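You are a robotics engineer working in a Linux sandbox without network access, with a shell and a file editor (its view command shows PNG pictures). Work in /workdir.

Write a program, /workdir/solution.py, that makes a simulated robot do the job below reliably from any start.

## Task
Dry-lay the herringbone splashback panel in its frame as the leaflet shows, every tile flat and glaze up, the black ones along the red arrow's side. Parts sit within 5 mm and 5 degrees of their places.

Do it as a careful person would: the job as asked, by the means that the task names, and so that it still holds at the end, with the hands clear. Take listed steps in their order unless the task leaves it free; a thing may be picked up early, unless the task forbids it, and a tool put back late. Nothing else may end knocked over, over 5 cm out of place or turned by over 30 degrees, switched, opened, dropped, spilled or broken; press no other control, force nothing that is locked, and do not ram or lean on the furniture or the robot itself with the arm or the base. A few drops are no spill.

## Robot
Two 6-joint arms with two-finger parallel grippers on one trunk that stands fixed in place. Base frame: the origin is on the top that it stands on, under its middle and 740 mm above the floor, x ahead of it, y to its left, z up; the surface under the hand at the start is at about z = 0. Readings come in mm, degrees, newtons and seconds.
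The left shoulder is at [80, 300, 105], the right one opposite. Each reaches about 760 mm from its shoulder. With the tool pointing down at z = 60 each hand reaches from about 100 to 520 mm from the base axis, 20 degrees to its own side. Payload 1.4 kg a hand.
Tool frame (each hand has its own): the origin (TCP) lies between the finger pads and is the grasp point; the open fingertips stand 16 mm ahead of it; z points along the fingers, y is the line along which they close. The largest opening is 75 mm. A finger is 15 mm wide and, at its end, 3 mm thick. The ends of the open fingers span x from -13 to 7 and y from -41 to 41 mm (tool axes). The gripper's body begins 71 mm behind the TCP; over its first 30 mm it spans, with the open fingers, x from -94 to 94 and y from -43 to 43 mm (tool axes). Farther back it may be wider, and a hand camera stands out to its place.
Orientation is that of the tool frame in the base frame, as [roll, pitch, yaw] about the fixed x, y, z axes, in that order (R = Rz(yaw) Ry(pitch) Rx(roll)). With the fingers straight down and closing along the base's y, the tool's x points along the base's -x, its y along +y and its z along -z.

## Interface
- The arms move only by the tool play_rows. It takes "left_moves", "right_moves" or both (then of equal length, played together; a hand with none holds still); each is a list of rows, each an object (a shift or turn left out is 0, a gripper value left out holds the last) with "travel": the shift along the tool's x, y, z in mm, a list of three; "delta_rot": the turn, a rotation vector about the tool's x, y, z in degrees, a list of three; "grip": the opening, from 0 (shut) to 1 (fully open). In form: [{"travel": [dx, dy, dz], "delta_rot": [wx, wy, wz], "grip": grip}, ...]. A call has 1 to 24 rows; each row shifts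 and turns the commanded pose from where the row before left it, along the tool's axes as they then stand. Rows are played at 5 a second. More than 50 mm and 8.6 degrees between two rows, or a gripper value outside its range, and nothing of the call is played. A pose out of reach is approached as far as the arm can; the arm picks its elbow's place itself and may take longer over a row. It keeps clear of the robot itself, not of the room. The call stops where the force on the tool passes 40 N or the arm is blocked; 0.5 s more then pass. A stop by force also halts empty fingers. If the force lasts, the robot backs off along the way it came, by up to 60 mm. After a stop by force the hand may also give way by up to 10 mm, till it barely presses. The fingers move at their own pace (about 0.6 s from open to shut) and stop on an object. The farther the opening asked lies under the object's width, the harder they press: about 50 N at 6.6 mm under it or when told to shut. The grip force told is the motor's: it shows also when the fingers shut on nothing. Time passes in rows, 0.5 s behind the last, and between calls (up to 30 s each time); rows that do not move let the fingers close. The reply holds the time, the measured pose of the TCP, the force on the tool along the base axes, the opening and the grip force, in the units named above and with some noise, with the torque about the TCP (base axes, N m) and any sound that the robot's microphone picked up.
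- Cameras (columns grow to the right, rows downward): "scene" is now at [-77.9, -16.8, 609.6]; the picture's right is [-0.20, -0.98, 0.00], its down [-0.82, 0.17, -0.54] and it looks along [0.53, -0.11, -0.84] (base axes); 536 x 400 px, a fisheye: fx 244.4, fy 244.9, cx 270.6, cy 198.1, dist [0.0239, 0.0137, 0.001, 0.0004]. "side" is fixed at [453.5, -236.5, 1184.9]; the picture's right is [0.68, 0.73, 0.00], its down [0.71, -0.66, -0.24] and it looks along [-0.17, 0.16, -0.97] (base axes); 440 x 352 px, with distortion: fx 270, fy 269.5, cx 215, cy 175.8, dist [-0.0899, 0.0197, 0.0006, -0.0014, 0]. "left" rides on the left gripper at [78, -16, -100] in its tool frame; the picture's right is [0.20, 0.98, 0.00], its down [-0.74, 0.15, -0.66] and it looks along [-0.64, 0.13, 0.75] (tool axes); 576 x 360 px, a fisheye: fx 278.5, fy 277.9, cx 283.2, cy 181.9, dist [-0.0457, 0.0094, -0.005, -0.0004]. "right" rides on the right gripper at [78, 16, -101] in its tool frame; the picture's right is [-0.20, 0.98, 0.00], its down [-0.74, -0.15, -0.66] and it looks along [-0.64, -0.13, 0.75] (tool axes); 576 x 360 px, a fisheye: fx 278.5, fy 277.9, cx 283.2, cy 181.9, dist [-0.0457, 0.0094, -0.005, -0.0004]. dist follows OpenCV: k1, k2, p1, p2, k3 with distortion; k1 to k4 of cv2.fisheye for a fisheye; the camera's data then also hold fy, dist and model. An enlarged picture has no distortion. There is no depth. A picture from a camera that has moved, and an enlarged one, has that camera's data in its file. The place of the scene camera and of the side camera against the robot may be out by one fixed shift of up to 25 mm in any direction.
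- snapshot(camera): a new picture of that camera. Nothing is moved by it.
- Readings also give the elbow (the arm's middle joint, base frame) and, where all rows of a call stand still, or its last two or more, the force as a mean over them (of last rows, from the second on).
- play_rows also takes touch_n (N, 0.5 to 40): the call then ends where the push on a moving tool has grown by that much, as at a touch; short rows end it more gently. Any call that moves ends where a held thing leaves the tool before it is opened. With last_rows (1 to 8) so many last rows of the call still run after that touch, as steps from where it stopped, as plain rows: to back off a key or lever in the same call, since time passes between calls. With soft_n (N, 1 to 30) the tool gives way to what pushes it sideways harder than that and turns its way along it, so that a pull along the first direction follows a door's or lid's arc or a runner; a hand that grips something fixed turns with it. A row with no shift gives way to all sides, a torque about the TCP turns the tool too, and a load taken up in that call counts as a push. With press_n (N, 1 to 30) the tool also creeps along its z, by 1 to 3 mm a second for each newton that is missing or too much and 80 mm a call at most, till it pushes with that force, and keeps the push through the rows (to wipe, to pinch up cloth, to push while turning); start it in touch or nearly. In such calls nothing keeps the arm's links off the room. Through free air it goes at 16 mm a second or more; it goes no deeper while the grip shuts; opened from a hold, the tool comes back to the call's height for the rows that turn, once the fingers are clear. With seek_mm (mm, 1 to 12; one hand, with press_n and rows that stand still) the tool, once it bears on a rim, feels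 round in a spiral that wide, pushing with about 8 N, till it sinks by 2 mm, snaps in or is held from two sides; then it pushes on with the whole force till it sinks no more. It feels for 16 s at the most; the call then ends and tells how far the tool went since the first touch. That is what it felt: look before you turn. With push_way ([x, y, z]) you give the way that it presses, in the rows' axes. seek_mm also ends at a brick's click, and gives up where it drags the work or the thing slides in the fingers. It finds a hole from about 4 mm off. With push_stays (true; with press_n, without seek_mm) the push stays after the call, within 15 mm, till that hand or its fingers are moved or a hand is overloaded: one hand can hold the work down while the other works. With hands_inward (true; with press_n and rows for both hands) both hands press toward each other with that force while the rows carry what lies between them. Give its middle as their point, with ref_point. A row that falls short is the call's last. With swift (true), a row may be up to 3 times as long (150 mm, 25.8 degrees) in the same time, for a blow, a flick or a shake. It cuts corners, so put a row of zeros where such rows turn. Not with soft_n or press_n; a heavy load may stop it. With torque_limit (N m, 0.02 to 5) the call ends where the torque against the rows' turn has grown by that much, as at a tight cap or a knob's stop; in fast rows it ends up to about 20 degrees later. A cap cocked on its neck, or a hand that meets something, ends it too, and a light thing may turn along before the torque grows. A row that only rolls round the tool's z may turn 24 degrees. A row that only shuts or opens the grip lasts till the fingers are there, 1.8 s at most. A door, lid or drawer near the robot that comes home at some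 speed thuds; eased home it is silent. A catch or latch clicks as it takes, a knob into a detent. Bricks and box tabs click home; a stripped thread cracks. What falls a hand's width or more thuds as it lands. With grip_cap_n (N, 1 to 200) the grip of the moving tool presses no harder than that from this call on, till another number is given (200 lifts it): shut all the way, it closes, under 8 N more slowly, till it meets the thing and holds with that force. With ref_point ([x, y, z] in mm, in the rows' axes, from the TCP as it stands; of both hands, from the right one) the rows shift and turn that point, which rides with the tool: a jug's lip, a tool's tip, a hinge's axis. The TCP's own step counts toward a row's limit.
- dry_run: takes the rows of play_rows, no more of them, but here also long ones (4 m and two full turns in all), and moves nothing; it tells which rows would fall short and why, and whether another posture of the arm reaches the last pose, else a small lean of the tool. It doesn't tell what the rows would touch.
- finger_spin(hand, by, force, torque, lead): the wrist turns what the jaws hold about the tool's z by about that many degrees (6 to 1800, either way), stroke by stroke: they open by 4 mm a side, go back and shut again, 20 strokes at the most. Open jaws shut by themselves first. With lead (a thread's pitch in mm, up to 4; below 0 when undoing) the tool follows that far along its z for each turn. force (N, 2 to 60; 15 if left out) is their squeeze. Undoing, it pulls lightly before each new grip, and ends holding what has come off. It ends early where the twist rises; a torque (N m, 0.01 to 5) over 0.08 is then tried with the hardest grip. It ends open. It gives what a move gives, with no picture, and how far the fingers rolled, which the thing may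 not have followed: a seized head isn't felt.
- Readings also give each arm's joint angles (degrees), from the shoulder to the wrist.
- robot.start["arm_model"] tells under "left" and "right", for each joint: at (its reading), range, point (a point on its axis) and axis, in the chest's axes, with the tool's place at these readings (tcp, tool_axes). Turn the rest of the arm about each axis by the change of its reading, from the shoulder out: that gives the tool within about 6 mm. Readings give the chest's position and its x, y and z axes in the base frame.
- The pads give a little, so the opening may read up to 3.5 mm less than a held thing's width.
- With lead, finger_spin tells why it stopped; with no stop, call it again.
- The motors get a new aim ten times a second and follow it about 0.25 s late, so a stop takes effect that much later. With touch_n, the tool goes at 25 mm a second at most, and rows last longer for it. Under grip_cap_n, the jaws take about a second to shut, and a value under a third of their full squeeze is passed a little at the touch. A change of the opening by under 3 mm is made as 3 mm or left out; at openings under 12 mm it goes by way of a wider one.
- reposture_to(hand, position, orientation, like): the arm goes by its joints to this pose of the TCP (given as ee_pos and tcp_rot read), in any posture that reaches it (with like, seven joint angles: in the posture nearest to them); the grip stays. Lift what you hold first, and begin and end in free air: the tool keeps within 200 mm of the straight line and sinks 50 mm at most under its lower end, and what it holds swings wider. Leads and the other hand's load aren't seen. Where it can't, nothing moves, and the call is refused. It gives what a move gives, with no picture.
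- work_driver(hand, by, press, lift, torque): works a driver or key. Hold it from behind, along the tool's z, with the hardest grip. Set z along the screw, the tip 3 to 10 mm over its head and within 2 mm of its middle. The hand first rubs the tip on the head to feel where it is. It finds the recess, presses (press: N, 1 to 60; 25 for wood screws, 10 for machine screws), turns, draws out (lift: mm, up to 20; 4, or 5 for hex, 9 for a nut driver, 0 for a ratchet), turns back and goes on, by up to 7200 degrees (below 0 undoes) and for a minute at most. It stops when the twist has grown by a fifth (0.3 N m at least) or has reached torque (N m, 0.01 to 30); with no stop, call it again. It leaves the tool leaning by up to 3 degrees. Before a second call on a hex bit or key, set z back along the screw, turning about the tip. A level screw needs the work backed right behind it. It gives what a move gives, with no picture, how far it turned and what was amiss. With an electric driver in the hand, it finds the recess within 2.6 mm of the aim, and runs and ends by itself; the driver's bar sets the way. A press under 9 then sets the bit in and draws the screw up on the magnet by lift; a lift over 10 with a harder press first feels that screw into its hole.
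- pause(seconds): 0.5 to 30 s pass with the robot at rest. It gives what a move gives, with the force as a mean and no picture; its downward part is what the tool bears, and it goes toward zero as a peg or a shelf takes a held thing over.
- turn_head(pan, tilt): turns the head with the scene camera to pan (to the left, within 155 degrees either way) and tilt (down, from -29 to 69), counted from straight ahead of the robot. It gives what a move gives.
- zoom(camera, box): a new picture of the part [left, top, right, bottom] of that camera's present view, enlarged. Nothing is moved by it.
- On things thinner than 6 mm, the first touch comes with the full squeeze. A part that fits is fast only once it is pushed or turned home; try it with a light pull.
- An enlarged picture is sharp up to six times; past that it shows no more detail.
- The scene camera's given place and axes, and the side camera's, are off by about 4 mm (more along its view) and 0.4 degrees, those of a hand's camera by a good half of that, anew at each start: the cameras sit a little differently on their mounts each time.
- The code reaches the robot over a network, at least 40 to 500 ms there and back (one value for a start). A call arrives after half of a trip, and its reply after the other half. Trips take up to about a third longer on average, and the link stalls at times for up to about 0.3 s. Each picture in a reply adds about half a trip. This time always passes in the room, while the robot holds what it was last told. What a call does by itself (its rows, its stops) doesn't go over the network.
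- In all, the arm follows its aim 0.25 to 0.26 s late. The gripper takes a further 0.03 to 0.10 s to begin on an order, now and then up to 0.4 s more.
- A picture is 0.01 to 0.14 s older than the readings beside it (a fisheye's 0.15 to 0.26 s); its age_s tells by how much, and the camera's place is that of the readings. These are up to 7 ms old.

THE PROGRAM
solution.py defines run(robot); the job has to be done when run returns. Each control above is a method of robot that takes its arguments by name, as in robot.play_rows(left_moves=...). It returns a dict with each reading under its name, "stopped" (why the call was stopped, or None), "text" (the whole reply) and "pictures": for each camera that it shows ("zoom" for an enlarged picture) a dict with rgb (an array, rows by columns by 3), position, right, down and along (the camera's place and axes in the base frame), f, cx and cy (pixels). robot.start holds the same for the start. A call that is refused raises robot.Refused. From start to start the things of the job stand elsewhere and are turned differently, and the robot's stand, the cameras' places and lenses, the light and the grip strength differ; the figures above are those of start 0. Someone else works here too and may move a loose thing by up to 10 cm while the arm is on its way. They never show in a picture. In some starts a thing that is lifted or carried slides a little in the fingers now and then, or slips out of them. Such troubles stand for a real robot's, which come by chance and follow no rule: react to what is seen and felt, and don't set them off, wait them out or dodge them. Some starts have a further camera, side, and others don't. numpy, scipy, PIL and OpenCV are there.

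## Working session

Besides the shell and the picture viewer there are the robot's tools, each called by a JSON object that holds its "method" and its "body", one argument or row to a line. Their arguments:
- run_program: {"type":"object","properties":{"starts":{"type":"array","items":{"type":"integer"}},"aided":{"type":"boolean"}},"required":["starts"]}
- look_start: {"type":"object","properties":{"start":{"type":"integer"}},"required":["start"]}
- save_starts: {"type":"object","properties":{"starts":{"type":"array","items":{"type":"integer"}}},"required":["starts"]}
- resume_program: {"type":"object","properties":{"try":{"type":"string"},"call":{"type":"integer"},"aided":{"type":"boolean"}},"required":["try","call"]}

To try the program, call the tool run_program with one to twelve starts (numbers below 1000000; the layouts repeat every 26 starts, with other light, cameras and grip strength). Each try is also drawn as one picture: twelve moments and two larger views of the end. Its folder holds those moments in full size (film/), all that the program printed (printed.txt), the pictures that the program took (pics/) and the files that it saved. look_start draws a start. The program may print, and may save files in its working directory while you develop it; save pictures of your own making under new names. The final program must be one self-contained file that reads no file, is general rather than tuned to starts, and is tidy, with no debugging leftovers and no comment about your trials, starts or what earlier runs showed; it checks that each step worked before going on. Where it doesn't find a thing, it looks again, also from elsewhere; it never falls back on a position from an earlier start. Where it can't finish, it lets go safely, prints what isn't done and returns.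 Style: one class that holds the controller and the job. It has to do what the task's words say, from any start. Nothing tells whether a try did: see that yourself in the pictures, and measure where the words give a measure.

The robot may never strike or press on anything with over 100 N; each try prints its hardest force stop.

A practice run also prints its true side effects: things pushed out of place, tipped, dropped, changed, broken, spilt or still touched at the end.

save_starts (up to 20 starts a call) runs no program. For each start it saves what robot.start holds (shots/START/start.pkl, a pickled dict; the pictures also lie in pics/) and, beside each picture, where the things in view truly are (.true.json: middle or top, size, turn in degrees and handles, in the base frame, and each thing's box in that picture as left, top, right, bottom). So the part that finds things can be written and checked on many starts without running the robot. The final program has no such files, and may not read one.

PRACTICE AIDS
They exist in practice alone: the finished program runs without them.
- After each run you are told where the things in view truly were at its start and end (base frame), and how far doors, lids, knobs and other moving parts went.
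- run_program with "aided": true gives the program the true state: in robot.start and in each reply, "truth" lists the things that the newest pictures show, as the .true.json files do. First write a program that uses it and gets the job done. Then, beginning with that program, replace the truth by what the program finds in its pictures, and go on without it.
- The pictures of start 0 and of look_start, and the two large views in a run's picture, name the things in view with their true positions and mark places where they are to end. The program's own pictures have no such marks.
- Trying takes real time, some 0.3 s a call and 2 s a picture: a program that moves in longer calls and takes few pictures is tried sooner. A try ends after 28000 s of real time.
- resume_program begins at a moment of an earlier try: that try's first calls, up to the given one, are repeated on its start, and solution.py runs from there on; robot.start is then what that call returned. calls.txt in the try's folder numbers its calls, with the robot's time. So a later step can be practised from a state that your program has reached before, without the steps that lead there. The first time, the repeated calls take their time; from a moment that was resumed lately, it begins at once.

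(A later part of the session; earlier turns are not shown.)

{"method": "run_program", "body": {
  "starts": [102,105,108,111,113,115,117,119,121,123,125,127]
}}

```text
start 102: the program ran to its end; ended at 1836 s after 1256 calls; force stops 0; side effects: none; picture: runs/037_start102/film.png
truly, at the start (base frame, mm): black pencil tile middle [442.0, 102.0, 8.0], turned 71.0 degrees; black pencil tile middle [87.0, -150.0, 8.0], turned 20.0 degrees; black pencil tile middle [657.0, 628.0, 8.0], turned -75.0 degrees; square blue tile middle [330.0, -161.0, 6.0], turned -152.0 degrees; white tile middle [190.0, 28.0, 6.0], turned 19.0 degrees; white tile middle [255.0, -77.0, 6.0], turned 16.0 degrees; square blue tile middle [355.0, 4.0, 6.0], turned 56.0 degrees; green tile middle [606.0, 416.0, 6.0], turned -55.0 degrees; green tile middle [556.0, 195.0, 6.0], turned -142.0 degrees; green tile middle [465.0, 726.0, 6.0], turned -44.0 degrees; green tile middle [524.0, 524.0, 6.0], turned -31.0 degrees; white tile middle [-125.0, 38.0, 6.0], turned 147.0 degrees; white tile middle [200.0, -217.0, 6.0], turned 127.0 degrees; white tile middle [44.0, 121.0, 6.0], turned -35.0 degrees; square blue tile middle [746.0, 375.0, 6.0], turned -107.0 degrees; square blue tile middle [618.0, 280.0, 6.0], turned -129.0 degrees
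truly, at the end (base frame, mm): black pencil tile middle [480.0, 233.0, 17.0], turned 45.0 degrees; black pencil tile middle [407.0, 160.0, 17.0], turned 45.0 degrees; black pencil tile middle [333.0, 86.0, 17.0], turned -135.0 degrees; square blue tile middle [399.0, 204.0, 15.0], turned 45.0 degrees; white tile middle [418.0, 332.0, 15.0], turned 135.0 degrees; white tile middle [417.0, 259.0, 15.0], turned -45.0 degrees; square blue tile middle [472.0, 277.0, 15.0], turned 135.0 degrees; green tile middle [344.0, 369.0, 15.0], turned 45.0 degrees; green tile middle [345.0, 222.0, 15.0], turned -135.0 degrees; green tile middle [465.0, 726.0, 6.0], turned -44.0 degrees; green tile middle [344.0, 295.0, 15.0], turned 45.0 degrees; white tile middle [-125.0, 38.0, 6.0], turned 147.0 degrees; white tile middle [270.0, 185.0, 15.0], turned 135.0 degrees; white tile middle [270.0, 257.0, 15.0], turned -45.0 degrees; square blue tile middle [746.0, 375.0, 6.0], turned -107.0 degrees; square blue tile middle [618.0, 280.0, 6.0], turned -129.0 degrees
black tile (column 5, row 1): the tile slipped out of the fingers
blue tile (column 3, row 2): the blue tile is not where it was
white tile (column 4, row 4): the tile slipped out of the fingers
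white tile (column 6, row 2): no white tile is within reach
white tile (column 6, row 2): no white tile is within reach
white tile (column 6, row 2): no white tile is within reach
white tile (column 6, row 2): no white tile is within reach
white tile (column 6, row 2): no white tile is within reach
white tile (column 6, row 2): no white tile is within reach
white tile (column 6, row 2): no white tile is within reach
white tile (column 6, row 2): no white tile is within reach
white tile (column 6, row 2): no white tile is within reach
white tile (column 6, row 2): no white tile is within reach
white tile (column 6, row 2): no white tile is within reach
white tile (column 6, row 2): no white tile is within reach
white tile (column 6, row 2): no white tile is within reach
white tile (column 6, row 2): no white tile is within reach
white tile (column 6, row 2): no white tile is within reach
white tile (column 6, row 2): no white tile is within reach
Not done: white tile (column 6, row 2), blue tile (column 3, row 5), blue tile (column 6, row 4), green tile (column 5, row 5)

start 105: the program ran to its end; ended at 937 s after 788 calls; force stops 0; side effects: none; picture: runs/037_start105/film.png
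truly, at the start (base frame, mm): black pencil tile middle [453.0, 307.0, 8.0], turned -89.0 degrees; black pencil tile middle [75.0, -143.0, 8.0], turned -162.0 degrees; black pencil tile middle [407.0, 651.0, 8.0], turned 20.0 degrees; square blue tile middle [557.0, 21.0, 6.0], turned -106.0 degrees; white tile middle [520.0, -130.0, 6.0], turned -39.0 degrees; white tile middle [338.0, 83.0, 6.0], turned -6.0 degrees; square blue tile middle [73.0, 124.0, 6.0], turned -165.0 degrees; green tile middle [351.0, 798.0, 6.0], turned 143.0 degrees; green tile middle [344.0, 532.0, 6.0], turned -99.0 degrees; green tile middle [34.0, 668.0, 6.0], turned -39.0 degrees; green tile middle [222.0, 622.0, 6.0], turned 16.0 degrees; white tile middle [373.0, -201.0, 6.0], turned 94.0 degrees; white tile middle [301.0, -57.0, 6.0], turned 160.0 degrees; white tile middle [156.0, -20.0, 6.0], turned -125.0 degrees; square blue tile middle [521.0, 595.0, 6.0], turned -25.0 degrees; square blue tile middle [447.0, 426.0, 6.0], turned -174.0 degrees
truly, at the end (base frame, mm): black pencil tile middle [375.0, 405.0, 17.0], turned 90.0 degrees; black pencil tile middle [375.0, 301.0, 17.0], turned -90.0 degrees; black pencil tile middle [375.0, 197.0, 17.0], turned -90.0 degrees; square blue tile middle [181.0, 326.0, 15.0], turned -89.0 degrees; white tile middle [312.0, 171.0, 15.0], turned 1.0 degrees; white tile middle [209.0, 275.0, 15.0], turned 1.0 degrees; square blue tile middle [338.0, 327.0, 15.0], turned -180.0 degrees; green tile middle [183.0, 403.0, 15.0], turned 91.0 degrees; green tile middle [338.0, 249.0, 15.0], turned -90.0 degrees; green tile middle [235.0, 353.0, 15.0], turned -90.0 degrees; green tile middle [286.0, 301.0, 15.0], turned 90.0 degrees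; white tile middle [260.0, 223.0, 15.0], turned 0.0 degrees; white tile middle [312.0, 378.0, 15.0], turned 180.0 degrees; white tile middle [261.0, 431.0, 15.0], turned 0.0 degrees; square blue tile middle [235.0, 171.0, 15.0], turned -180.0 degrees; square blue tile middle [338.0, 430.0, 15.0], turned 90.0 degrees
green tile (column 2, row 4): the tile slipped out of the fingers
The panel is laid.

start 108: the program ran to its end; ended at 1016 s after 677 calls; force stops 0; side effects: none; picture: runs/037_start108/film.png
truly, at the start (base frame, mm): black pencil tile middle [298.0, 25.0, 8.0], turned -10.0 degrees; black pencil tile middle [353.0, -712.0, 8.0], turned -23.0 degrees; black pencil tile middle [290.0, 108.0, 8.0], turned -16.0 degrees; square blue tile middle [519.0, -452.0, 6.0], turned -23.0 degrees; white tile middle [237.0, -567.0, 6.0], turned 124.0 degrees; white tile middle [417.0, -550.0, 6.0], turned 170.0 degrees; square blue tile middle [446.0, -373.0, 6.0], turned 12.0 degrees; green tile middle [409.0, 35.0, 6.0], turned -98.0 degrees; green tile middle [459.0, 254.0, 6.0], turned 37.0 degrees; green tile middle [260.0, 319.0, 6.0], turned 79.0 degrees; green tile middle [153.0, 93.0, 6.0], turned -12.0 degrees; white tile middle [1.0, -527.0, 6.0], turned 7.0 degrees; white tile middle [504.0, -657.0, 6.0], turned 169.0 degrees; white tile middle [191.0, -458.0, 6.0], turned 8.0 degrees; square blue tile middle [305.0, 211.0, 6.0], turned 102.0 degrees; square blue tile middle [536.0, 106.0, 6.0], turned 174.0 degrees
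truly, at the end (base frame, mm): black pencil tile middle [375.0, -95.0, 17.0], turned 90.0 degrees; black pencil tile middle [375.0, -302.0, 17.0], turned 90.0 degrees; black pencil tile middle [375.0, -199.0, 17.0], turned -90.0 degrees; square blue tile middle [234.0, -329.0, 15.0], turned 90.0 degrees; white tile middle [312.0, -329.0, 15.0], turned 180.0 degrees; white tile middle [312.0, -122.0, 15.0], turned 180.0 degrees; square blue tile middle [338.0, -70.0, 15.0], turned 90.0 degrees; green tile middle [286.0, -199.0, 15.0], turned -90.0 degrees; green tile middle [183.0, -303.0, 15.0], turned 90.0 degrees; green tile middle [182.0, -95.0, 15.0], turned 90.0 degrees; green tile middle [338.0, -252.0, 15.0], turned 90.0 degrees; white tile middle [260.0, -70.0, 15.0], turned -180.0 degrees; white tile middle [208.0, -225.0, 15.0], turned 179.0 degrees; white tile middle [261.0, -277.0, 15.0], turned 0.0 degrees; square blue tile middle [338.0, -174.0, 15.0], turned -91.0 degrees; square blue tile middle [183.0, -174.0, 15.0], turned 89.0 degrees
blue tile (column 3, row 2): the tile has turned in the fingers
The panel is laid.

start 111: the program ran to its end; ended at 991 s after 844 calls; force stops 0; side effects: none; picture: runs/037_start111/film.png
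truly, at the start (base frame, mm): black pencil tile middle [235.0, 66.0, 8.0], turned -128.0 degrees; black pencil tile middle [259.0, -234.0, 8.0], turned -159.0 degrees; black pencil tile middle [386.0, 718.0, 8.0], turned 50.0 degrees; square blue tile middle [264.0, -143.0, 6.0], turned 95.0 degrees; white tile middle [361.0, 27.0, 6.0], turned -178.0 degrees; white tile middle [503.0, -25.0, 6.0], turned -25.0 degrees; square blue tile middle [394.0, -128.0, 6.0], turned 51.0 degrees; green tile middle [310.0, 544.0, 6.0], turned -118.0 degrees; green tile middle [578.0, 576.0, 6.0], turned -140.0 degrees; green tile middle [246.0, 758.0, 6.0], turned 89.0 degrees; green tile middle [62.0, 679.0, 6.0], turned 58.0 degrees; white tile middle [133.0, -90.0, 6.0], turned 90.0 degrees; white tile middle [285.0, -54.0, 6.0], turned 10.0 degrees; white tile middle [124.0, 46.0, 6.0], turned 180.0 degrees; square blue tile middle [442.0, 414.0, 6.0], turned 95.0 degrees; square blue tile middle [162.0, 581.0, 6.0], turned 82.0 degrees
truly, at the end (base frame, mm): black pencil tile middle [375.0, 405.0, 17.0], turned 90.0 degrees; black pencil tile middle [375.0, 301.0, 17.0], turned 90.0 degrees; black pencil tile middle [375.0, 198.0, 17.0], turned -90.0 degrees; square blue tile middle [338.0, 327.0, 15.0], turned -90.0 degrees; white tile middle [312.0, 379.0, 15.0], turned -180.0 degrees; white tile middle [312.0, 172.0, 15.0], turned 0.0 degrees; square blue tile middle [183.0, 325.0, 15.0], turned -89.0 degrees; green tile middle [338.0, 250.0, 15.0], turned -90.0 degrees; green tile middle [182.0, 404.0, 15.0], turned -89.0 degrees; green tile middle [235.0, 353.0, 15.0], turned 90.0 degrees; green tile middle [287.0, 302.0, 15.0], turned 90.0 degrees; white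 tile middle [260.0, 223.0, 15.0], turned -179.0 degrees; white tile middle [209.0, 274.0, 15.0], turned 0.0 degrees; white tile middle [261.0, 431.0, 15.0], turned 180.0 degrees; square blue tile middle [338.0, 431.0, 15.0], turned 90.0 degrees; square blue tile middle [235.0, 171.0, 15.0], turned 0.0 degrees
black tile (column 5, row 1): the black tile is not where it was
white tile (column 4, row 4): the tile slipped out of the fingers
white tile (column 5, row 3): the tile slipped out of the fingers
white tile (column 6, row 2): the tile slipped out of the fingers
The panel is laid.

start 113: the program ran to its end; ended at 1392 s after 909 calls; force stops 0; side effects: none; picture: runs/037_start113/film.png
truly, at the start (base frame, mm): black pencil tile middle [161.0, 194.0, 8.0], turned -88.0 degrees; black pencil tile middle [394.0, -240.0, 8.0], turned -178.0 degrees; black pencil tile middle [94.0, 664.0, 8.0], turned -133.0 degrees; square blue tile middle [521.0, -187.0, 6.0], turned 148.0 degrees; white tile middle [384.0, -68.0, 6.0], turned -15.0 degrees; white tile middle [351.0, 31.0, 6.0], turned 10.0 degrees; square blue tile middle [582.0, -105.0, 6.0], turned 77.0 degrees; green tile middle [408.0, 703.0, 6.0], turned -22.0 degrees; green tile middle [365.0, 482.0, 6.0], turned -136.0 degrees; green tile middle [241.0, 645.0, 6.0], turned 2.0 degrees; green tile middle [213.0, 569.0, 6.0], turned 1.0 degrees; white tile middle [190.0, -225.0, 6.0], turned -91.0 degrees; white tile middle [223.0, -65.0, 6.0], turned 19.0 degrees; white tile middle [181.0, 35.0, 6.0], turned 179.0 degrees; square blue tile middle [535.0, 576.0, 6.0], turned -54.0 degrees; square blue tile middle [496.0, 454.0, 6.0], turned 125.0 degrees
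truly, at the end (base frame, mm): black pencil tile middle [425.0, 148.0, 17.0], turned -90.0 degrees; black pencil tile middle [425.0, 251.0, 17.0], turned 90.0 degrees; black pencil tile middle [425.0, 355.0, 17.0], turned -90.0 degrees; square blue tile middle [388.0, 276.0, 15.0], turned 0.0 degrees; white tile middle [311.0, 173.0, 15.0], turned 0.0 degrees; white tile middle [311.0, 380.0, 15.0], turned 0.0 degrees; square blue tile middle [284.0, 120.0, 15.0], turned -180.0 degrees; green tile middle [233.0, 148.0, 15.0], turned 90.0 degrees; green tile middle [388.0, 198.0, 15.0], turned 90.0 degrees; green tile middle [285.0, 302.0, 15.0], turned 90.0 degrees; green tile middle [336.0, 251.0, 15.0], turned -90.0 degrees; white tile middle [362.0, 120.0, 15.0], turned -180.0 degrees; white tile middle [362.0, 329.0, 15.0], turned -180.0 degrees; white tile middle [259.0, 225.0, 15.0], turned 180.0 degrees; square blue tile middle [233.0, 277.0, 15.0], turned 90.0 degrees; square blue tile middle [388.0, 380.0, 15.0], turned 0.0 degrees
black tile (column 3, row 1): the tile slipped out of the fingers
black tile (column 3, row 1): the fingers did not get down beside the black tile
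black tile (column 5, row 1): the tile slipped out of the fingers
green tile (column 3, row 3): the tile slipped out of the fingers
white tile (column 6, row 2): the tile has turned in the fingers
The panel is laid.

start 115: the program ran to its end; ended at 907 s after 766 calls; force stops 0; side effects: none; picture: runs/037_start115/film.png
truly, at the start (base frame, mm): black pencil tile middle [503.0, 270.0, 8.0], turned 130.0 degrees; black pencil tile middle [493.0, -181.0, 8.0], turned 120.0 degrees; black pencil tile middle [228.0, 711.0, 8.0], turned -86.0 degrees; square blue tile middle [323.0, -248.0, 6.0], turned 119.0 degrees; white tile middle [488.0, -37.0, 6.0], turned 1.0 degrees; white tile middle [303.0, -109.0, 6.0], turned 106.0 degrees; square blue tile middle [515.0, 159.0, 6.0], turned 55.0 degrees; green tile middle [355.0, 558.0, 6.0], turned 1.0 degrees; green tile middle [448.0, 488.0, 6.0], turned 0.0 degrees; green tile middle [360.0, 655.0, 6.0], turned 93.0 degrees; green tile middle [237.0, 534.0, 6.0], turned -104.0 degrees; white tile middle [85.0, -136.0, 6.0], turned -132.0 degrees; white tile middle [244.0, 20.0, 6.0], turned 87.0 degrees; white tile middle [118.0, 129.0, 6.0], turned -101.0 degrees; square blue tile middle [501.0, 680.0, 6.0], turned 179.0 degrees; square blue tile middle [472.0, 582.0, 6.0], turned 103.0 degrees
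truly, at the end (base frame, mm): black pencil tile middle [425.0, 355.0, 17.0], turned -90.0 degrees; black pencil tile middle [425.0, 251.0, 17.0], turned 90.0 degrees; black pencil tile middle [425.0, 147.0, 17.0], turned 90.0 degrees; square blue tile middle [233.0, 276.0, 15.0], turned -90.0 degrees; white tile middle [362.0, 120.0, 15.0], turned 0.0 degrees; white tile middle [259.0, 225.0, 15.0], turned -180.0 degrees; square blue tile middle [388.0, 381.0, 15.0], turned -180.0 degrees; green tile middle [285.0, 303.0, 15.0], turned 90.0 degrees; green tile middle [388.0, 198.0, 15.0], turned -90.0 degrees; green tile middle [233.0, 147.0, 15.0], turned -90.0 degrees; green tile middle [233.0, 354.0, 15.0], turned -90.0 degrees; white tile middle [310.0, 174.0, 15.0], turned 0.0 degrees; white tile middle [362.0, 329.0, 15.0], turned 180.0 degrees; white tile middle [310.0, 381.0, 15.0], turned 0.0 degrees; square blue tile middle [285.0, 122.0, 15.0], turned -180.0 degrees; square blue tile middle [388.0, 275.0, 15.0], turned -180.0 degrees
white tile (column 1, row 3): the tile slipped out of the fingers
green tile (column 3, row 3): the tile slipped out of the fingers
green tile (column 3, row 3): the green tile is not where it was
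The panel is laid.

start 117: the program ran to its end; ended at 952 s after 744 calls; force stops 0; side effects: none; picture: runs/037_start117/film.png
truly, at the start (base frame, mm): black pencil tile middle [491.0, -351.0, 8.0], turned -81.0 degrees; black pencil tile middle [447.0, -680.0, 8.0], turned -9.0 degrees; black pencil tile middle [503.0, 47.0, 8.0], turned 162.0 degrees; square blue tile middle [507.0, -470.0, 6.0], turned -15.0 degrees; white tile middle [372.0, -568.0, 6.0], turned -1.0 degrees; white tile middle [404.0, -489.0, 6.0], turned -176.0 degrees; square blue tile middle [486.0, -568.0, 6.0], turned -164.0 degrees; green tile middle [366.0, 49.0, 6.0], turned 0.0 degrees; green tile middle [582.0, 168.0, 6.0], turned -21.0 degrees; green tile middle [190.0, 150.0, 6.0], turned 10.0 degrees; green tile middle [201.0, 72.0, 6.0], turned -1.0 degrees; white tile middle [242.0, -719.0, 6.0], turned -177.0 degrees; white tile middle [245.0, -572.0, 6.0], turned -7.0 degrees; white tile middle [126.0, -424.0, 6.0], turned 45.0 degrees; square blue tile middle [197.0, 272.0, 6.0], turned -138.0 degrees; square blue tile middle [494.0, -206.0, 6.0], turned 67.0 degrees
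truly, at the end (base frame, mm): black pencil tile middle [425.0, -146.0, 17.0], turned 90.0 degrees; black pencil tile middle [425.0, -353.0, 17.0], turned 90.0 degrees; black pencil tile middle [425.0, -250.0, 17.0], turned -90.0 degrees; square blue tile middle [388.0, -120.0, 15.0], turned -90.0 degrees; white tile middle [362.0, -171.0, 15.0], turned 0.0 degrees; white tile middle [311.0, -120.0, 15.0], turned 180.0 degrees; square blue tile middle [232.0, -224.0, 15.0], turned -90.0 degrees; green tile middle [284.0, -197.0, 15.0], turned 89.0 degrees; green tile middle [233.0, -353.0, 15.0], turned -90.0 degrees; green tile middle [337.0, -249.0, 15.0], turned -90.0 degrees; green tile middle [388.0, -301.0, 15.0], turned 90.0 degrees; white tile middle [311.0, -327.0, 15.0], turned 0.0 degrees; white tile middle [259.0, -275.0, 15.0], turned 0.0 degrees; white tile middle [362.0, -379.0, 15.0], turned 180.0 degrees; square blue tile middle [285.0, -380.0, 15.0], turned -90.0 degrees; square blue tile middle [388.0, -223.0, 15.0], turned 0.0 degrees
black tile (column 5, row 1): no black tile is within reach
green tile (column 4, row 2): the tile slipped out of the fingers
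white tile (column 6, row 2): the tile slipped out of the fingers
The panel is laid.

start 119: the program ran to its end; ended at 976 s after 829 calls; force stops 0; side effects: none; picture: runs/037_start119/film.png
truly, at the start (base frame, mm): black pencil tile middle [514.0, -187.0, 8.0], turned 95.0 degrees; black pencil tile middle [273.0, -728.0, 8.0], turned -125.0 degrees; black pencil tile middle [437.0, 158.0, 8.0], turned -17.0 degrees; square blue tile middle [542.0, -503.0, 6.0], turned -13.0 degrees; white tile middle [426.0, -586.0, 6.0], turned -53.0 degrees; white tile middle [277.0, -495.0, 6.0], turned 15.0 degrees; square blue tile middle [494.0, -295.0, 6.0], turned -6.0 degrees; green tile middle [374.0, 84.0, 6.0], turned -4.0 degrees; green tile middle [332.0, -40.0, 6.0], turned -3.0 degrees; green tile middle [408.0, 247.0, 6.0], turned -169.0 degrees; green tile middle [235.0, 155.0, 6.0], turned -117.0 degrees; white tile middle [165.0, -630.0, 6.0], turned 114.0 degrees; white tile middle [143.0, -489.0, 6.0], turned -71.0 degrees; white tile middle [410.0, -744.0, 6.0], turned -104.0 degrees; square blue tile middle [590.0, 141.0, 6.0], turned -55.0 degrees; square blue tile middle [506.0, -34.0, 6.0], turned 76.0 degrees
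truly, at the end (base frame, mm): black pencil tile middle [425.0, -145.0, 17.0], turned -90.0 degrees; black pencil tile middle [425.0, -352.0, 17.0], turned 90.0 degrees; black pencil tile middle [425.0, -249.0, 17.0], turned -90.0 degrees; square blue tile middle [284.0, -379.0, 15.0], turned 0.0 degrees; white tile middle [311.0, -119.0, 15.0], turned 0.0 degrees; white tile middle [259.0, -275.0, 15.0], turned 0.0 degrees; square blue tile middle [388.0, -120.0, 15.0], turned 90.0 degrees; green tile middle [285.0, -197.0, 15.0], turned 91.0 degrees; green tile middle [231.0, -352.0, 15.0], turned 89.0 degrees; green tile middle [233.0, -145.0, 15.0], turned 90.0 degrees; green tile middle [337.0, -250.0, 15.0], turned -90.0 degrees; white tile middle [362.0, -171.0, 15.0], turned -180.0 degrees; white tile middle [310.0, -327.0, 15.0], turned 0.0 degrees; white tile middle [361.0, -379.0, 15.0], turned 0.0 degrees; square blue tile middle [233.0, -223.0, 15.0], turned 90.0 degrees; square blue tile middle [388.0, -223.0, 15.0], turned 180.0 degrees
blue tile (column 3, row 2): the blue tile is not seen between the fingers
green tile (column 3, row 3): the green tile cannot be gripped as planned
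The panel is laid.

start 121: the program ran to its end; ended at 1078 s after 741 calls; force stops 0; side effects: none; picture: runs/037_start121/film.png
truly, at the start (base frame, mm): black pencil tile middle [485.0, 246.0, 8.0], turned -78.0 degrees; black pencil tile middle [376.0, -163.0, 8.0], turned 93.0 degrees; black pencil tile middle [376.0, 629.0, 8.0], turned 175.0 degrees; square blue tile middle [580.0, -48.0, 6.0], turned 137.0 degrees; white tile middle [386.0, -60.0, 6.0], turned -8.0 degrees; white tile middle [400.0, 22.0, 6.0], turned -5.0 degrees; square blue tile middle [454.0, -194.0, 6.0], turned -53.0 degrees; green tile middle [293.0, 770.0, 6.0], turned 135.0 degrees; green tile middle [371.0, 503.0, 6.0], turned -2.0 degrees; green tile middle [78.0, 641.0, 6.0], turned -51.0 degrees; green tile middle [216.0, 587.0, 6.0], turned -1.0 degrees; white tile middle [190.0, -171.0, 6.0], turned -168.0 degrees; white tile middle [222.0, -65.0, 6.0], turned -9.0 degrees; white tile middle [162.0, 46.0, 6.0], turned -11.0 degrees; square blue tile middle [492.0, 552.0, 6.0], turned -6.0 degrees; square blue tile middle [586.0, 631.0, 6.0], turned 137.0 degrees
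truly, at the end (base frame, mm): black pencil tile middle [425.0, 355.0, 17.0], turned -90.0 degrees; black pencil tile middle [425.0, 251.0, 17.0], turned 90.0 degrees; black pencil tile middle [425.0, 147.0, 17.0], turned 90.0 degrees; square blue tile middle [233.0, 276.0, 15.0], turned -90.0 degrees; white tile middle [362.0, 120.0, 15.0], turned 0.0 degrees; white tile middle [362.0, 328.0, 15.0], turned 0.0 degrees; square blue tile middle [388.0, 275.0, 15.0], turned -180.0 degrees; green tile middle [233.0, 147.0, 15.0], turned 90.0 degrees; green tile middle [388.0, 198.0, 15.0], turned -90.0 degrees; green tile middle [285.0, 303.0, 15.0], turned 90.0 degrees; green tile middle [337.0, 249.0, 15.0], turned -90.0 degrees; white tile middle [311.0, 172.0, 15.0], turned -180.0 degrees; white tile middle [259.0, 225.0, 15.0], turned 0.0 degrees; white tile middle [311.0, 380.0, 15.0], turned 0.0 degrees; square blue tile middle [388.0, 380.0, 15.0], turned -90.0 degrees; square blue tile middle [285.0, 120.0, 15.0], turned -90.0 degrees
The panel is laid.

start 123: the program ran to its end; ended at 1093 s after 704 calls; force stops 0; side effects: none; picture: runs/037_start123/film.png
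truly, at the start (base frame, mm): black pencil tile middle [497.0, 65.0, 8.0], turned -115.0 degrees; black pencil tile middle [316.0, -531.0, 8.0], turned 62.0 degrees; black pencil tile middle [130.0, 385.0, 8.0], turned 80.0 degrees; square blue tile middle [524.0, -382.0, 6.0], turned -116.0 degrees; white tile middle [308.0, -279.0, 6.0], turned -17.0 degrees; white tile middle [540.0, -487.0, 6.0], turned 161.0 degrees; square blue tile middle [514.0, -297.0, 6.0], turned -153.0 degrees; green tile middle [531.0, 314.0, 6.0], turned -60.0 degrees; green tile middle [369.0, 226.0, 6.0], turned 98.0 degrees; green tile middle [281.0, 388.0, 6.0], turned 50.0 degrees; green tile middle [255.0, 267.0, 6.0], turned -2.0 degrees; white tile middle [209.0, -490.0, 6.0], turned -41.0 degrees; white tile middle [203.0, -369.0, 6.0], turned -2.0 degrees; white tile middle [114.0, -65.0, 6.0], turned -93.0 degrees; square blue tile middle [416.0, 390.0, 6.0], turned -164.0 degrees; square blue tile middle [474.0, 189.0, 6.0], turned -75.0 degrees
truly, at the end (base frame, mm): black pencil tile middle [425.0, 55.0, 17.0], turned -90.0 degrees; black pencil tile middle [425.0, -49.0, 17.0], turned -90.0 degrees; black pencil tile middle [425.0, -153.0, 17.0], turned -90.0 degrees; square blue tile middle [285.0, -180.0, 15.0], turned 0.0 degrees; white tile middle [362.0, 29.0, 15.0], turned 0.0 degrees; white tile middle [311.0, -128.0, 15.0], turned -180.0 degrees; square blue tile middle [388.0, -24.0, 15.0], turned -90.0 degrees; green tile middle [232.0, -153.0, 15.0], turned -90.0 degrees; green tile middle [337.0, -50.0, 15.0], turned 90.0 degrees; green tile middle [232.0, 54.0, 15.0], turned -90.0 degrees; green tile middle [285.0, 2.0, 15.0], turned -90.0 degrees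; white tile middle [259.0, -75.0, 15.0], turned 0.0 degrees; white tile middle [362.0, -179.0, 15.0], turned 0.0 degrees; white tile middle [311.0, 80.0, 15.0], turned 0.0 degrees; square blue tile middle [233.0, -24.0, 15.0], turned -180.0 degrees; square blue tile middle [388.0, 81.0, 15.0], turned 0.0 degrees
The panel is laid.

start 125: the program ran to its end; ended at 896 s after 698 calls; force stops 0; side effects: none; picture: runs/037_start125/film.png
truly, at the start (base frame, mm): black pencil tile middle [507.0, -355.0, 8.0], turned 44.0 degrees; black pencil tile middle [360.0, -580.0, 8.0], turned 1.0 degrees; black pencil tile middle [187.0, 268.0, 8.0], turned -144.0 degrees; square blue tile middle [523.0, -502.0, 6.0], turned -83.0 degrees; white tile middle [513.0, -620.0, 6.0], turned -27.0 degrees; white tile middle [363.0, -464.0, 6.0], turned -11.0 degrees; square blue tile middle [287.0, -679.0, 6.0], turned -115.0 degrees; green tile middle [353.0, 84.0, 6.0], turned -4.0 degrees; green tile middle [365.0, -28.0, 6.0], turned -9.0 degrees; green tile middle [163.0, 144.0, 6.0], turned 173.0 degrees; green tile middle [473.0, 173.0, 6.0], turned 69.0 degrees; white tile middle [161.0, -674.0, 6.0], turned -167.0 degrees; white tile middle [220.0, -577.0, 6.0], turned 18.0 degrees; white tile middle [210.0, -490.0, 6.0], turned 0.0 degrees; square blue tile middle [489.0, -15.0, 6.0], turned -116.0 degrees; square blue tile middle [308.0, 189.0, 6.0], turned 120.0 degrees
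truly, at the end (base frame, mm): black pencil tile middle [425.0, -145.0, 17.0], turned 90.0 degrees; black pencil tile middle [425.0, -352.0, 17.0], turned 90.0 degrees; black pencil tile middle [425.0, -249.0, 17.0], turned 90.0 degrees; square blue tile middle [388.0, -121.0, 15.0], turned -90.0 degrees; white tile middle [311.0, -328.0, 15.0], turned 0.0 degrees; white tile middle [258.0, -276.0, 15.0], turned -1.0 degrees; square blue tile middle [388.0, -224.0, 15.0], turned -90.0 degrees; green tile middle [233.0, -146.0, 15.0], turned -90.0 degrees; green tile middle [388.0, -301.0, 15.0], turned 90.0 degrees; green tile middle [285.0, -198.0, 15.0], turned -90.0 degrees; green tile middle [232.0, -353.0, 15.0], turned -91.0 degrees; white tile middle [362.0, -380.0, 15.0], turned 180.0 degrees; white tile middle [362.0, -172.0, 15.0], turned -180.0 degrees; white tile middle [310.0, -120.0, 15.0], turned 0.0 degrees; square blue tile middle [233.0, -224.0, 15.0], turned 90.0 degrees; square blue tile middle [284.0, -380.0, 15.0], turned 179.0 degrees
The panel is laid.

start 127: the program ran to its end; ended at 1341 s after 863 calls; force stops 0; side effects: none; picture: runs/037_start127/film.png
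truly, at the start (base frame, mm): black pencil tile middle [515.0, 317.0, 8.0], turned 111.0 degrees; black pencil tile middle [338.0, -214.0, 8.0], turned -29.0 degrees; black pencil tile middle [233.0, 727.0, 8.0], turned 4.0 degrees; square blue tile middle [607.0, -15.0, 6.0], turned 79.0 degrees; white tile middle [364.0, -96.0, 6.0], turned -9.0 degrees; white tile middle [359.0, 34.0, 6.0], turned -3.0 degrees; square blue tile middle [479.0, -1.0, 6.0], turned -139.0 degrees; green tile middle [362.0, 589.0, 6.0], turned -70.0 degrees; green tile middle [284.0, 483.0, 6.0], turned 8.0 degrees; green tile middle [179.0, 661.0, 6.0], turned -1.0 degrees; green tile middle [238.0, 582.0, 6.0], turned 3.0 degrees; white tile middle [203.0, -211.0, 6.0], turned 115.0 degrees; white tile middle [159.0, -75.0, 6.0], turned -3.0 degrees; white tile middle [128.0, 103.0, 6.0], turned 12.0 degrees; square blue tile middle [475.0, 550.0, 6.0], turned 14.0 degrees; square blue tile middle [360.0, 720.0, 6.0], turned 33.0 degrees
truly, at the end (base frame, mm): black pencil tile middle [425.0, 354.0, 17.0], turned -90.0 degrees; black pencil tile middle [425.0, 251.0, 17.0], turned 90.0 degrees; black pencil tile middle [425.0, 147.0, 17.0], turned -90.0 degrees; square blue tile middle [233.0, 276.0, 15.0], turned -90.0 degrees; white tile middle [310.0, 173.0, 15.0], turned 0.0 degrees; white tile middle [259.0, 225.0, 15.0], turned 0.0 degrees; square blue tile middle [388.0, 277.0, 15.0], turned -90.0 degrees; green tile middle [233.0, 147.0, 15.0], turned 90.0 degrees; green tile middle [285.0, 303.0, 15.0], turned 90.0 degrees; green tile middle [337.0, 251.0, 15.0], turned -90.0 degrees; green tile middle [388.0, 199.0, 15.0], turned -90.0 degrees; white tile middle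 [362.0, 121.0, 15.0], turned 0.0 degrees; white tile middle [362.0, 328.0, 15.0], turned 0.0 degrees; white tile middle [311.0, 381.0, 15.0], turned 0.0 degrees; square blue tile middle [388.0, 381.0, 15.0], turned 90.0 degrees; square blue tile middle [284.0, 121.0, 15.0], turned 90.0 degrees
green tile (column 1, row 5): the green tile is not where it was
green tile (column 1, row 5): the green tile is not where it was
The panel is laid.
```

```bash
cd /workdir && ls runs | grep "start24$\|start50$\|start76$\|start102$"; for d in $(ls runs | grep "start24$\|start50$\|start76$"); do echo $d; tail -2 runs/$d/printed.txt | cut -c1-300; grep "^END" runs/$d/log.txt | grep -o "white tile', [^)]*" | tr '\n' ' '; echo; done; ls shots | tr '\n' ' '
```

```text
008_start24
013_start24
024_start24
025_start24
026_start24
028_start24
030_start24
034_start24
034_start50
037_start102
008_start24
[139.9, 473.1, 119.6] [140.4, -473.1, 119.9] [-65.1, -8.2, 0.0, 113.4, 74.7, 90.1, -0.2] []

013_start24
left [ -7.6 488.9 108.5] None
right [  -8.3 -488.8  109.4] [ 78.2  15.8 -99.2]

024_start24
x: no free way for the right arm
calls 74 time 131.7 real 98 done 0

025_start24
drag: the black tile is not where it was
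calls 288 time 588.4 real 430 done 0

026_start24
Not done: black tile (column 1, row 1), black tile (column 3, row 1), black tile (column 5, row 1), blue tile (column 1, row 2), white tile (column 1, row 3), white tile (column 2, row 2), blue tile (column 3, row 2), green tile (column 4, row 2), green tile (column 3, row 3), green tile (column 2, 
calls 229 time 310.8 real 233 done 0

028_start24
Not done: black tile (column 5, row 1), blue tile (column 1, row 2), white tile (column 1, row 3), white tile (column 2, row 2), blue tile (column 3, row 2), green tile (column 4, row 2), green tile (column 3, row 3), green tile (column 2, row 4), green tile (column 1, row 5), white tile (column 4, 
calls 311 time 521.3 real 414 done 2 {'no black tile is within reach': 11, 'the fingers did not get down beside the black ': 2}
white tile', [190.0, 28.0, 6.0], 19.0 white tile', [255.0, -77.0, 6.0], 16.0 white tile', [-125.0, 38.0, 6.0], 147.0 white tile', [200.0, -217.0, 6.0], 127.0 white tile', [44.0, 121.0, 6.0], -35.0 
030_start24
Not done: black tile (column 5, row 1), blue tile (column 1, row 2), white tile (column 1, row 3), white tile (column 2, row 2), blue tile (column 3, row 2), green tile (column 4, row 2), green tile (column 3, row 3), green tile (column 2, row 4), green tile (column 1, row 5), white tile (column 4, 
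calls 256 time 469.0 real 441 done 2 {'no black tile is within reach': 12}
white tile', [190.0, 28.0, 6.0], 19.0 white tile', [255.0, -77.0, 6.0], 16.0 white tile', [-125.0, 38.0, 6.0], 147.0 white tile', [200.0, -217.0, 6.0], 127.0 white tile', [44.0, 121.0, 6.0], -35.0 
034_start24
The panel is laid.
calls 1105 time 1933.8 real 1646 done 17 {'no free way for the left arm': 5, 'no free way for the right arm': 3, 'the left arm did not get where it was sent': 1, 'the right arm did not get where it was sent': 1}
white tile', [418.0, 332.0, 15.0], 135.0 white tile', [418.0, 259.0, 15.0], -45.0 white tile', [271.0, 113.0, 15.0], 135.0 white tile', [272.0, 186.0, 15.0], 135.0 white tile', [271.0, 259.0, 15.0], -45.0 
034_start50
The panel is laid.
calls 950 time 1537.0 real 1340 done 17 {'the tile slipped out of the fingers': 1, 'no free way for the right arm': 1, 'no free way for the left arm': 1}
white tile', [418.0, 332.0, 15.0], -45.0 white tile', [417.0, 259.0, 15.0], -45.0 white tile', [271.0, 113.0, 15.0], 135.0 white tile', [271.0, 185.0, 15.0], 135.0 white tile', [272.0, 260.0, 15.0], -45.0 
0 1 10 11 12 13 14 15 16 17 18 19 2 20 21 22 23 24 25 3 4 5 6 7 8 9 grep: runs/008_start24/log.txt: No such file or directory
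grep: runs/013_start24/log.txt: No such file or directory
```

View /workdir/runs/037_start102/film.png

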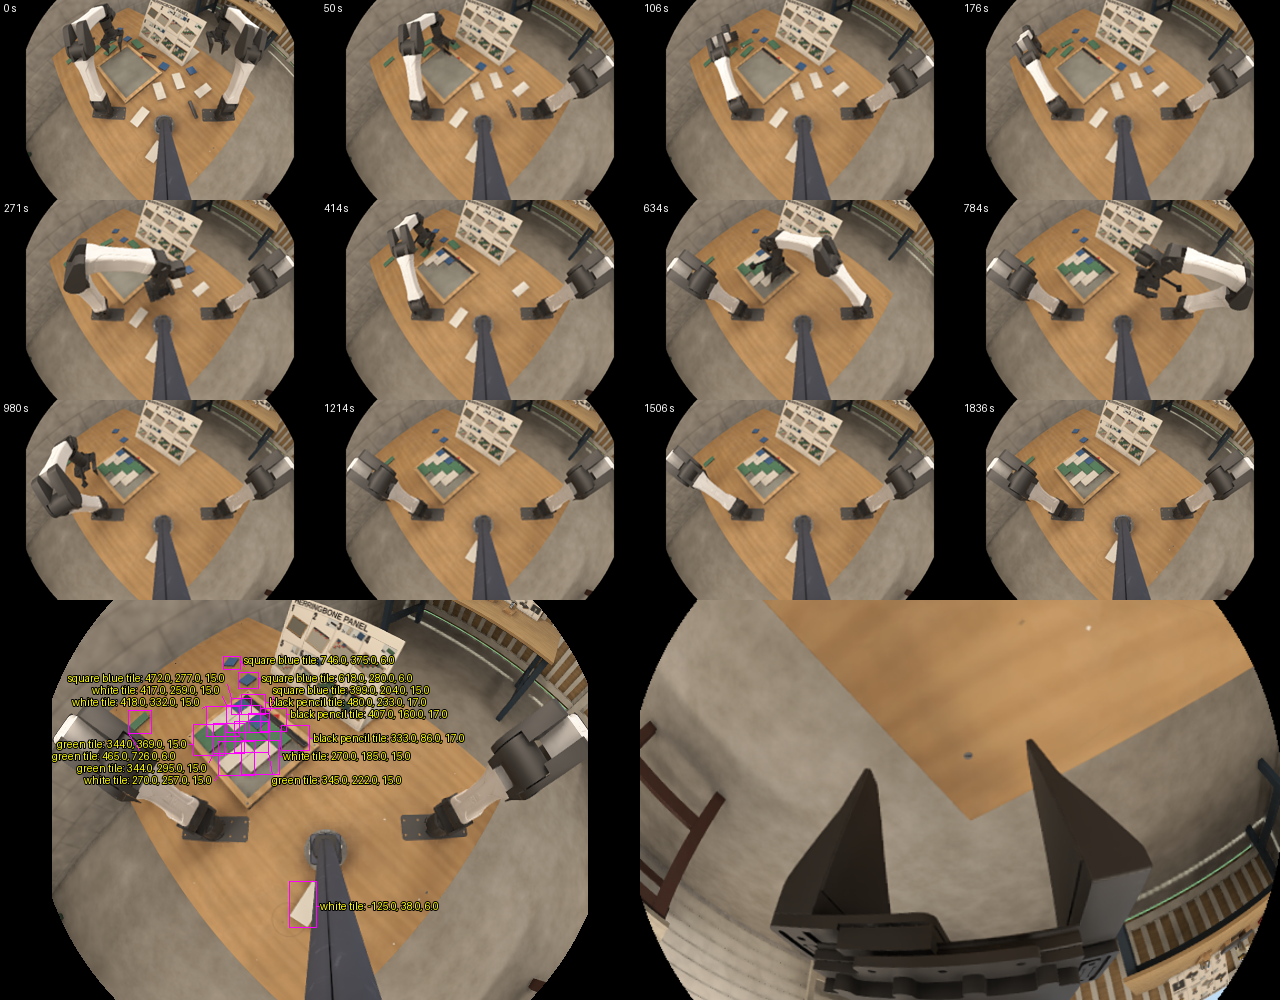

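```bash
cd /workdir && for d in 034_start24 034_start50; do echo == $d; grep -n "pick.*white(-1\|drag.*white(-1\|TROUBLE\|!!" runs/$d/log.txt | cut -c1-190; done; echo; grep -n "TROUBLE\|!!" runs/035_start53/log.txt | cut -c1-220 | head -12
```

```text
== 034_start24
369:TROUBLE 542 search no free way for the right arm
370:TROUBLE 542 search no free way for the left arm
376:pick 548 left white(-128.7,31.7,0.0|145.8) (-128.7,31.7,0.0|-34.2) 30
385:TROUBLE 562 white tile (column 6, row 2) no free way for the left arm
392:pick 573 left white(-132.3,31.0,0.0|-60.0) (-132.3,31.0,0.0|120.0) -10
393:TROUBLE 573 white tile (column 6, row 2) no free way for the left arm
395:pick 573 left white(-132.3,31.0,0.0|120.0) (-132.3,31.0,0.0|120.0) -10
396:TROUBLE 573 white tile (column 6, row 2) no free way for the left arm
398:pick 573 left white(-132.3,31.0,0.0|120.0) (-132.3,31.0,0.0|-60.0) 30
494:   !! 717 None [('left hand out of reach, ', 'row 2 (row 2: the arm is stretched; short by 10.0 mm and 0.0 degrees)')]
496:   !! 719 None [('left hand out of reach, ', 'row 2 (row 2: the arm is stretched; short by 8.0 mm and 0.0 degrees)')]
497:   !! 720 None [('left hand out of reach, ', 'row 2 (row 2: the arm is stretched; short by 4.0 mm and 0.0 degrees)')]
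498:   !! 721 None [('left hand out of reach, ', 'row 2 (row 2: the arm is stretched; short by 4.0 mm and 0.0 degrees)')]
500:   !! 723 None [('left hand out of reach, ', 'row 1 (row 1: the arm is stretched; short by 5.0 mm and 1.0 degrees)')]
702:   !! 998 None [('left hand out of reach, ', "row 1 (row 1: the arm would meet the robot's body; short by 10.0 mm and 3.0 degrees)")]
703:   !! 999 None [('left hand out of reach, ', "row 1 (row 1: the arm would meet the robot's body; short by 15.0 mm and 5.0 degrees)")]
704:   !! 1000 None [('left hand out of reach, ', "row 1 (row 1: the arm would meet the robot's body; short by 16.0 mm and 5.0 degrees)")]
705:TROUBLE 1000 search the left arm did not get where it was sent
720:TROUBLE 1026 search no free way for the left arm
733:TROUBLE 1040 search no free way for the right arm
738:   !! 1048 None [('right hand out of reach,', "row 1 (row 1: the arm would meet the robot's body; short by 25.0 mm and 6.0 degrees)")]
739:   !! 1049 None [('right hand out of reach,', "row 1 (row 1: the arm would meet the robot's body; short by 19.0 mm and 5.0 degrees)")]
740:   !! 1050 None [('right hand out of reach,', "row 1 (row 1: the arm would meet the robot's body; short by 19.0 mm and 5.0 degrees)")]
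741:TROUBLE 1050 search the right arm did not get where it was sent
742:TROUBLE 1050 search no free way for the right arm
== 034_start50
315:   !! 470 stopped in row 3 (left hand): the held thing left the tool; the commanded pose is now the measured one []
316:TROUBLE 470 white tile (column 4, row 4) the tile slipped out of the fingers
385:TROUBLE 568 search no free way for the right arm
412:TROUBLE 615 search no free way for the left arm
420:pick 627 left white(-136.8,34.7,0.0|147.7) (-136.8,34.7,0.0|-32.3) 30
513:   !! 768 None [('left hand out of reach, ', 'row 2 (row 2: the arm is stretched; short by 12.0 mm and 0.0 degrees)')]
515:   !! 770 None [('left hand out of reach, ', 'row 1 (row 1: the arm is stretched; short by 4.0 mm and 0.0 degrees)')]
516:   !! 771 None [('left hand out of reach, ', 'row 3 (row 3: the arm is stretched; short by 4.0 mm and 0.0 degrees)')]
517:   !! 773 None [('left hand out of reach, ', 'row 1 (row 1: the arm is stretched; short by 6.0 mm and 0.0 degrees)')]
519:   !! 774 None [('left hand out of reach, ', 'row 4 (row 4: the arm is stretched; short by 4.0 mm and 0.0 degrees)')]
520:   !! 776 None [('left hand out of reach, ', 'row 1 (row 1: the arm is stretched; short by 5.0 mm and 0.0 degrees)')]

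83:   !! 140 None [('left hand out of reach, ', "row 2 (row 2: the arm would meet the robot's body; short by 20.0 mm and 7.0 degrees)")]
84:   !! 141 None [('left hand out of reach, ', "row 1 (row 1: the arm would meet the robot's body; short by 11.0 mm and 4.0 degrees)")]
85:   !! 142 None [('left hand out of reach, ', "row 1 (row 1: the arm would meet the robot's body; short by 13.0 mm and 4.0 degrees)")]
86:TROUBLE 142 search the left arm did not get where it was sent
87:   !! 143 None [('left hand out of reach, ', "row 1 (row 1: the arm would meet the robot's body; short by 20.0 mm and 0.0 degrees)")]
88:   !! 144 None [('left hand out of reach, ', "row 1 (row 1: the arm would meet the robot's body; short by 19.0 mm and 0.0 degrees)")]
89:   !! 145 None [('left hand out of reach, ', "row 1 (row 1: the arm would meet the robot's body; short by 19.0 mm and 0.0 degrees)")]
90:TROUBLE 145 search the left arm did not get where it was sent
93:   !! 151 stopped in row 12 (right hand): the arm was blocked; the commanded pose is now the measured one []
96:   !! 154 None [('right hand out of reach,', "row 4 (row 4: the arm would meet the robot's body; short by 15.0 mm and 4.0 degrees)")]
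97:   !! 155 None [('right hand out of reach,', "row 2 (row 2: the arm would meet the robot's body; short by 24.0 mm and 7.0 degrees)")]
98:   !! 156 None [('right hand out of reach,', "row 2 (row 2: the arm would meet the robot's body; short by 23.0 mm and 7.0 degrees)")]
```

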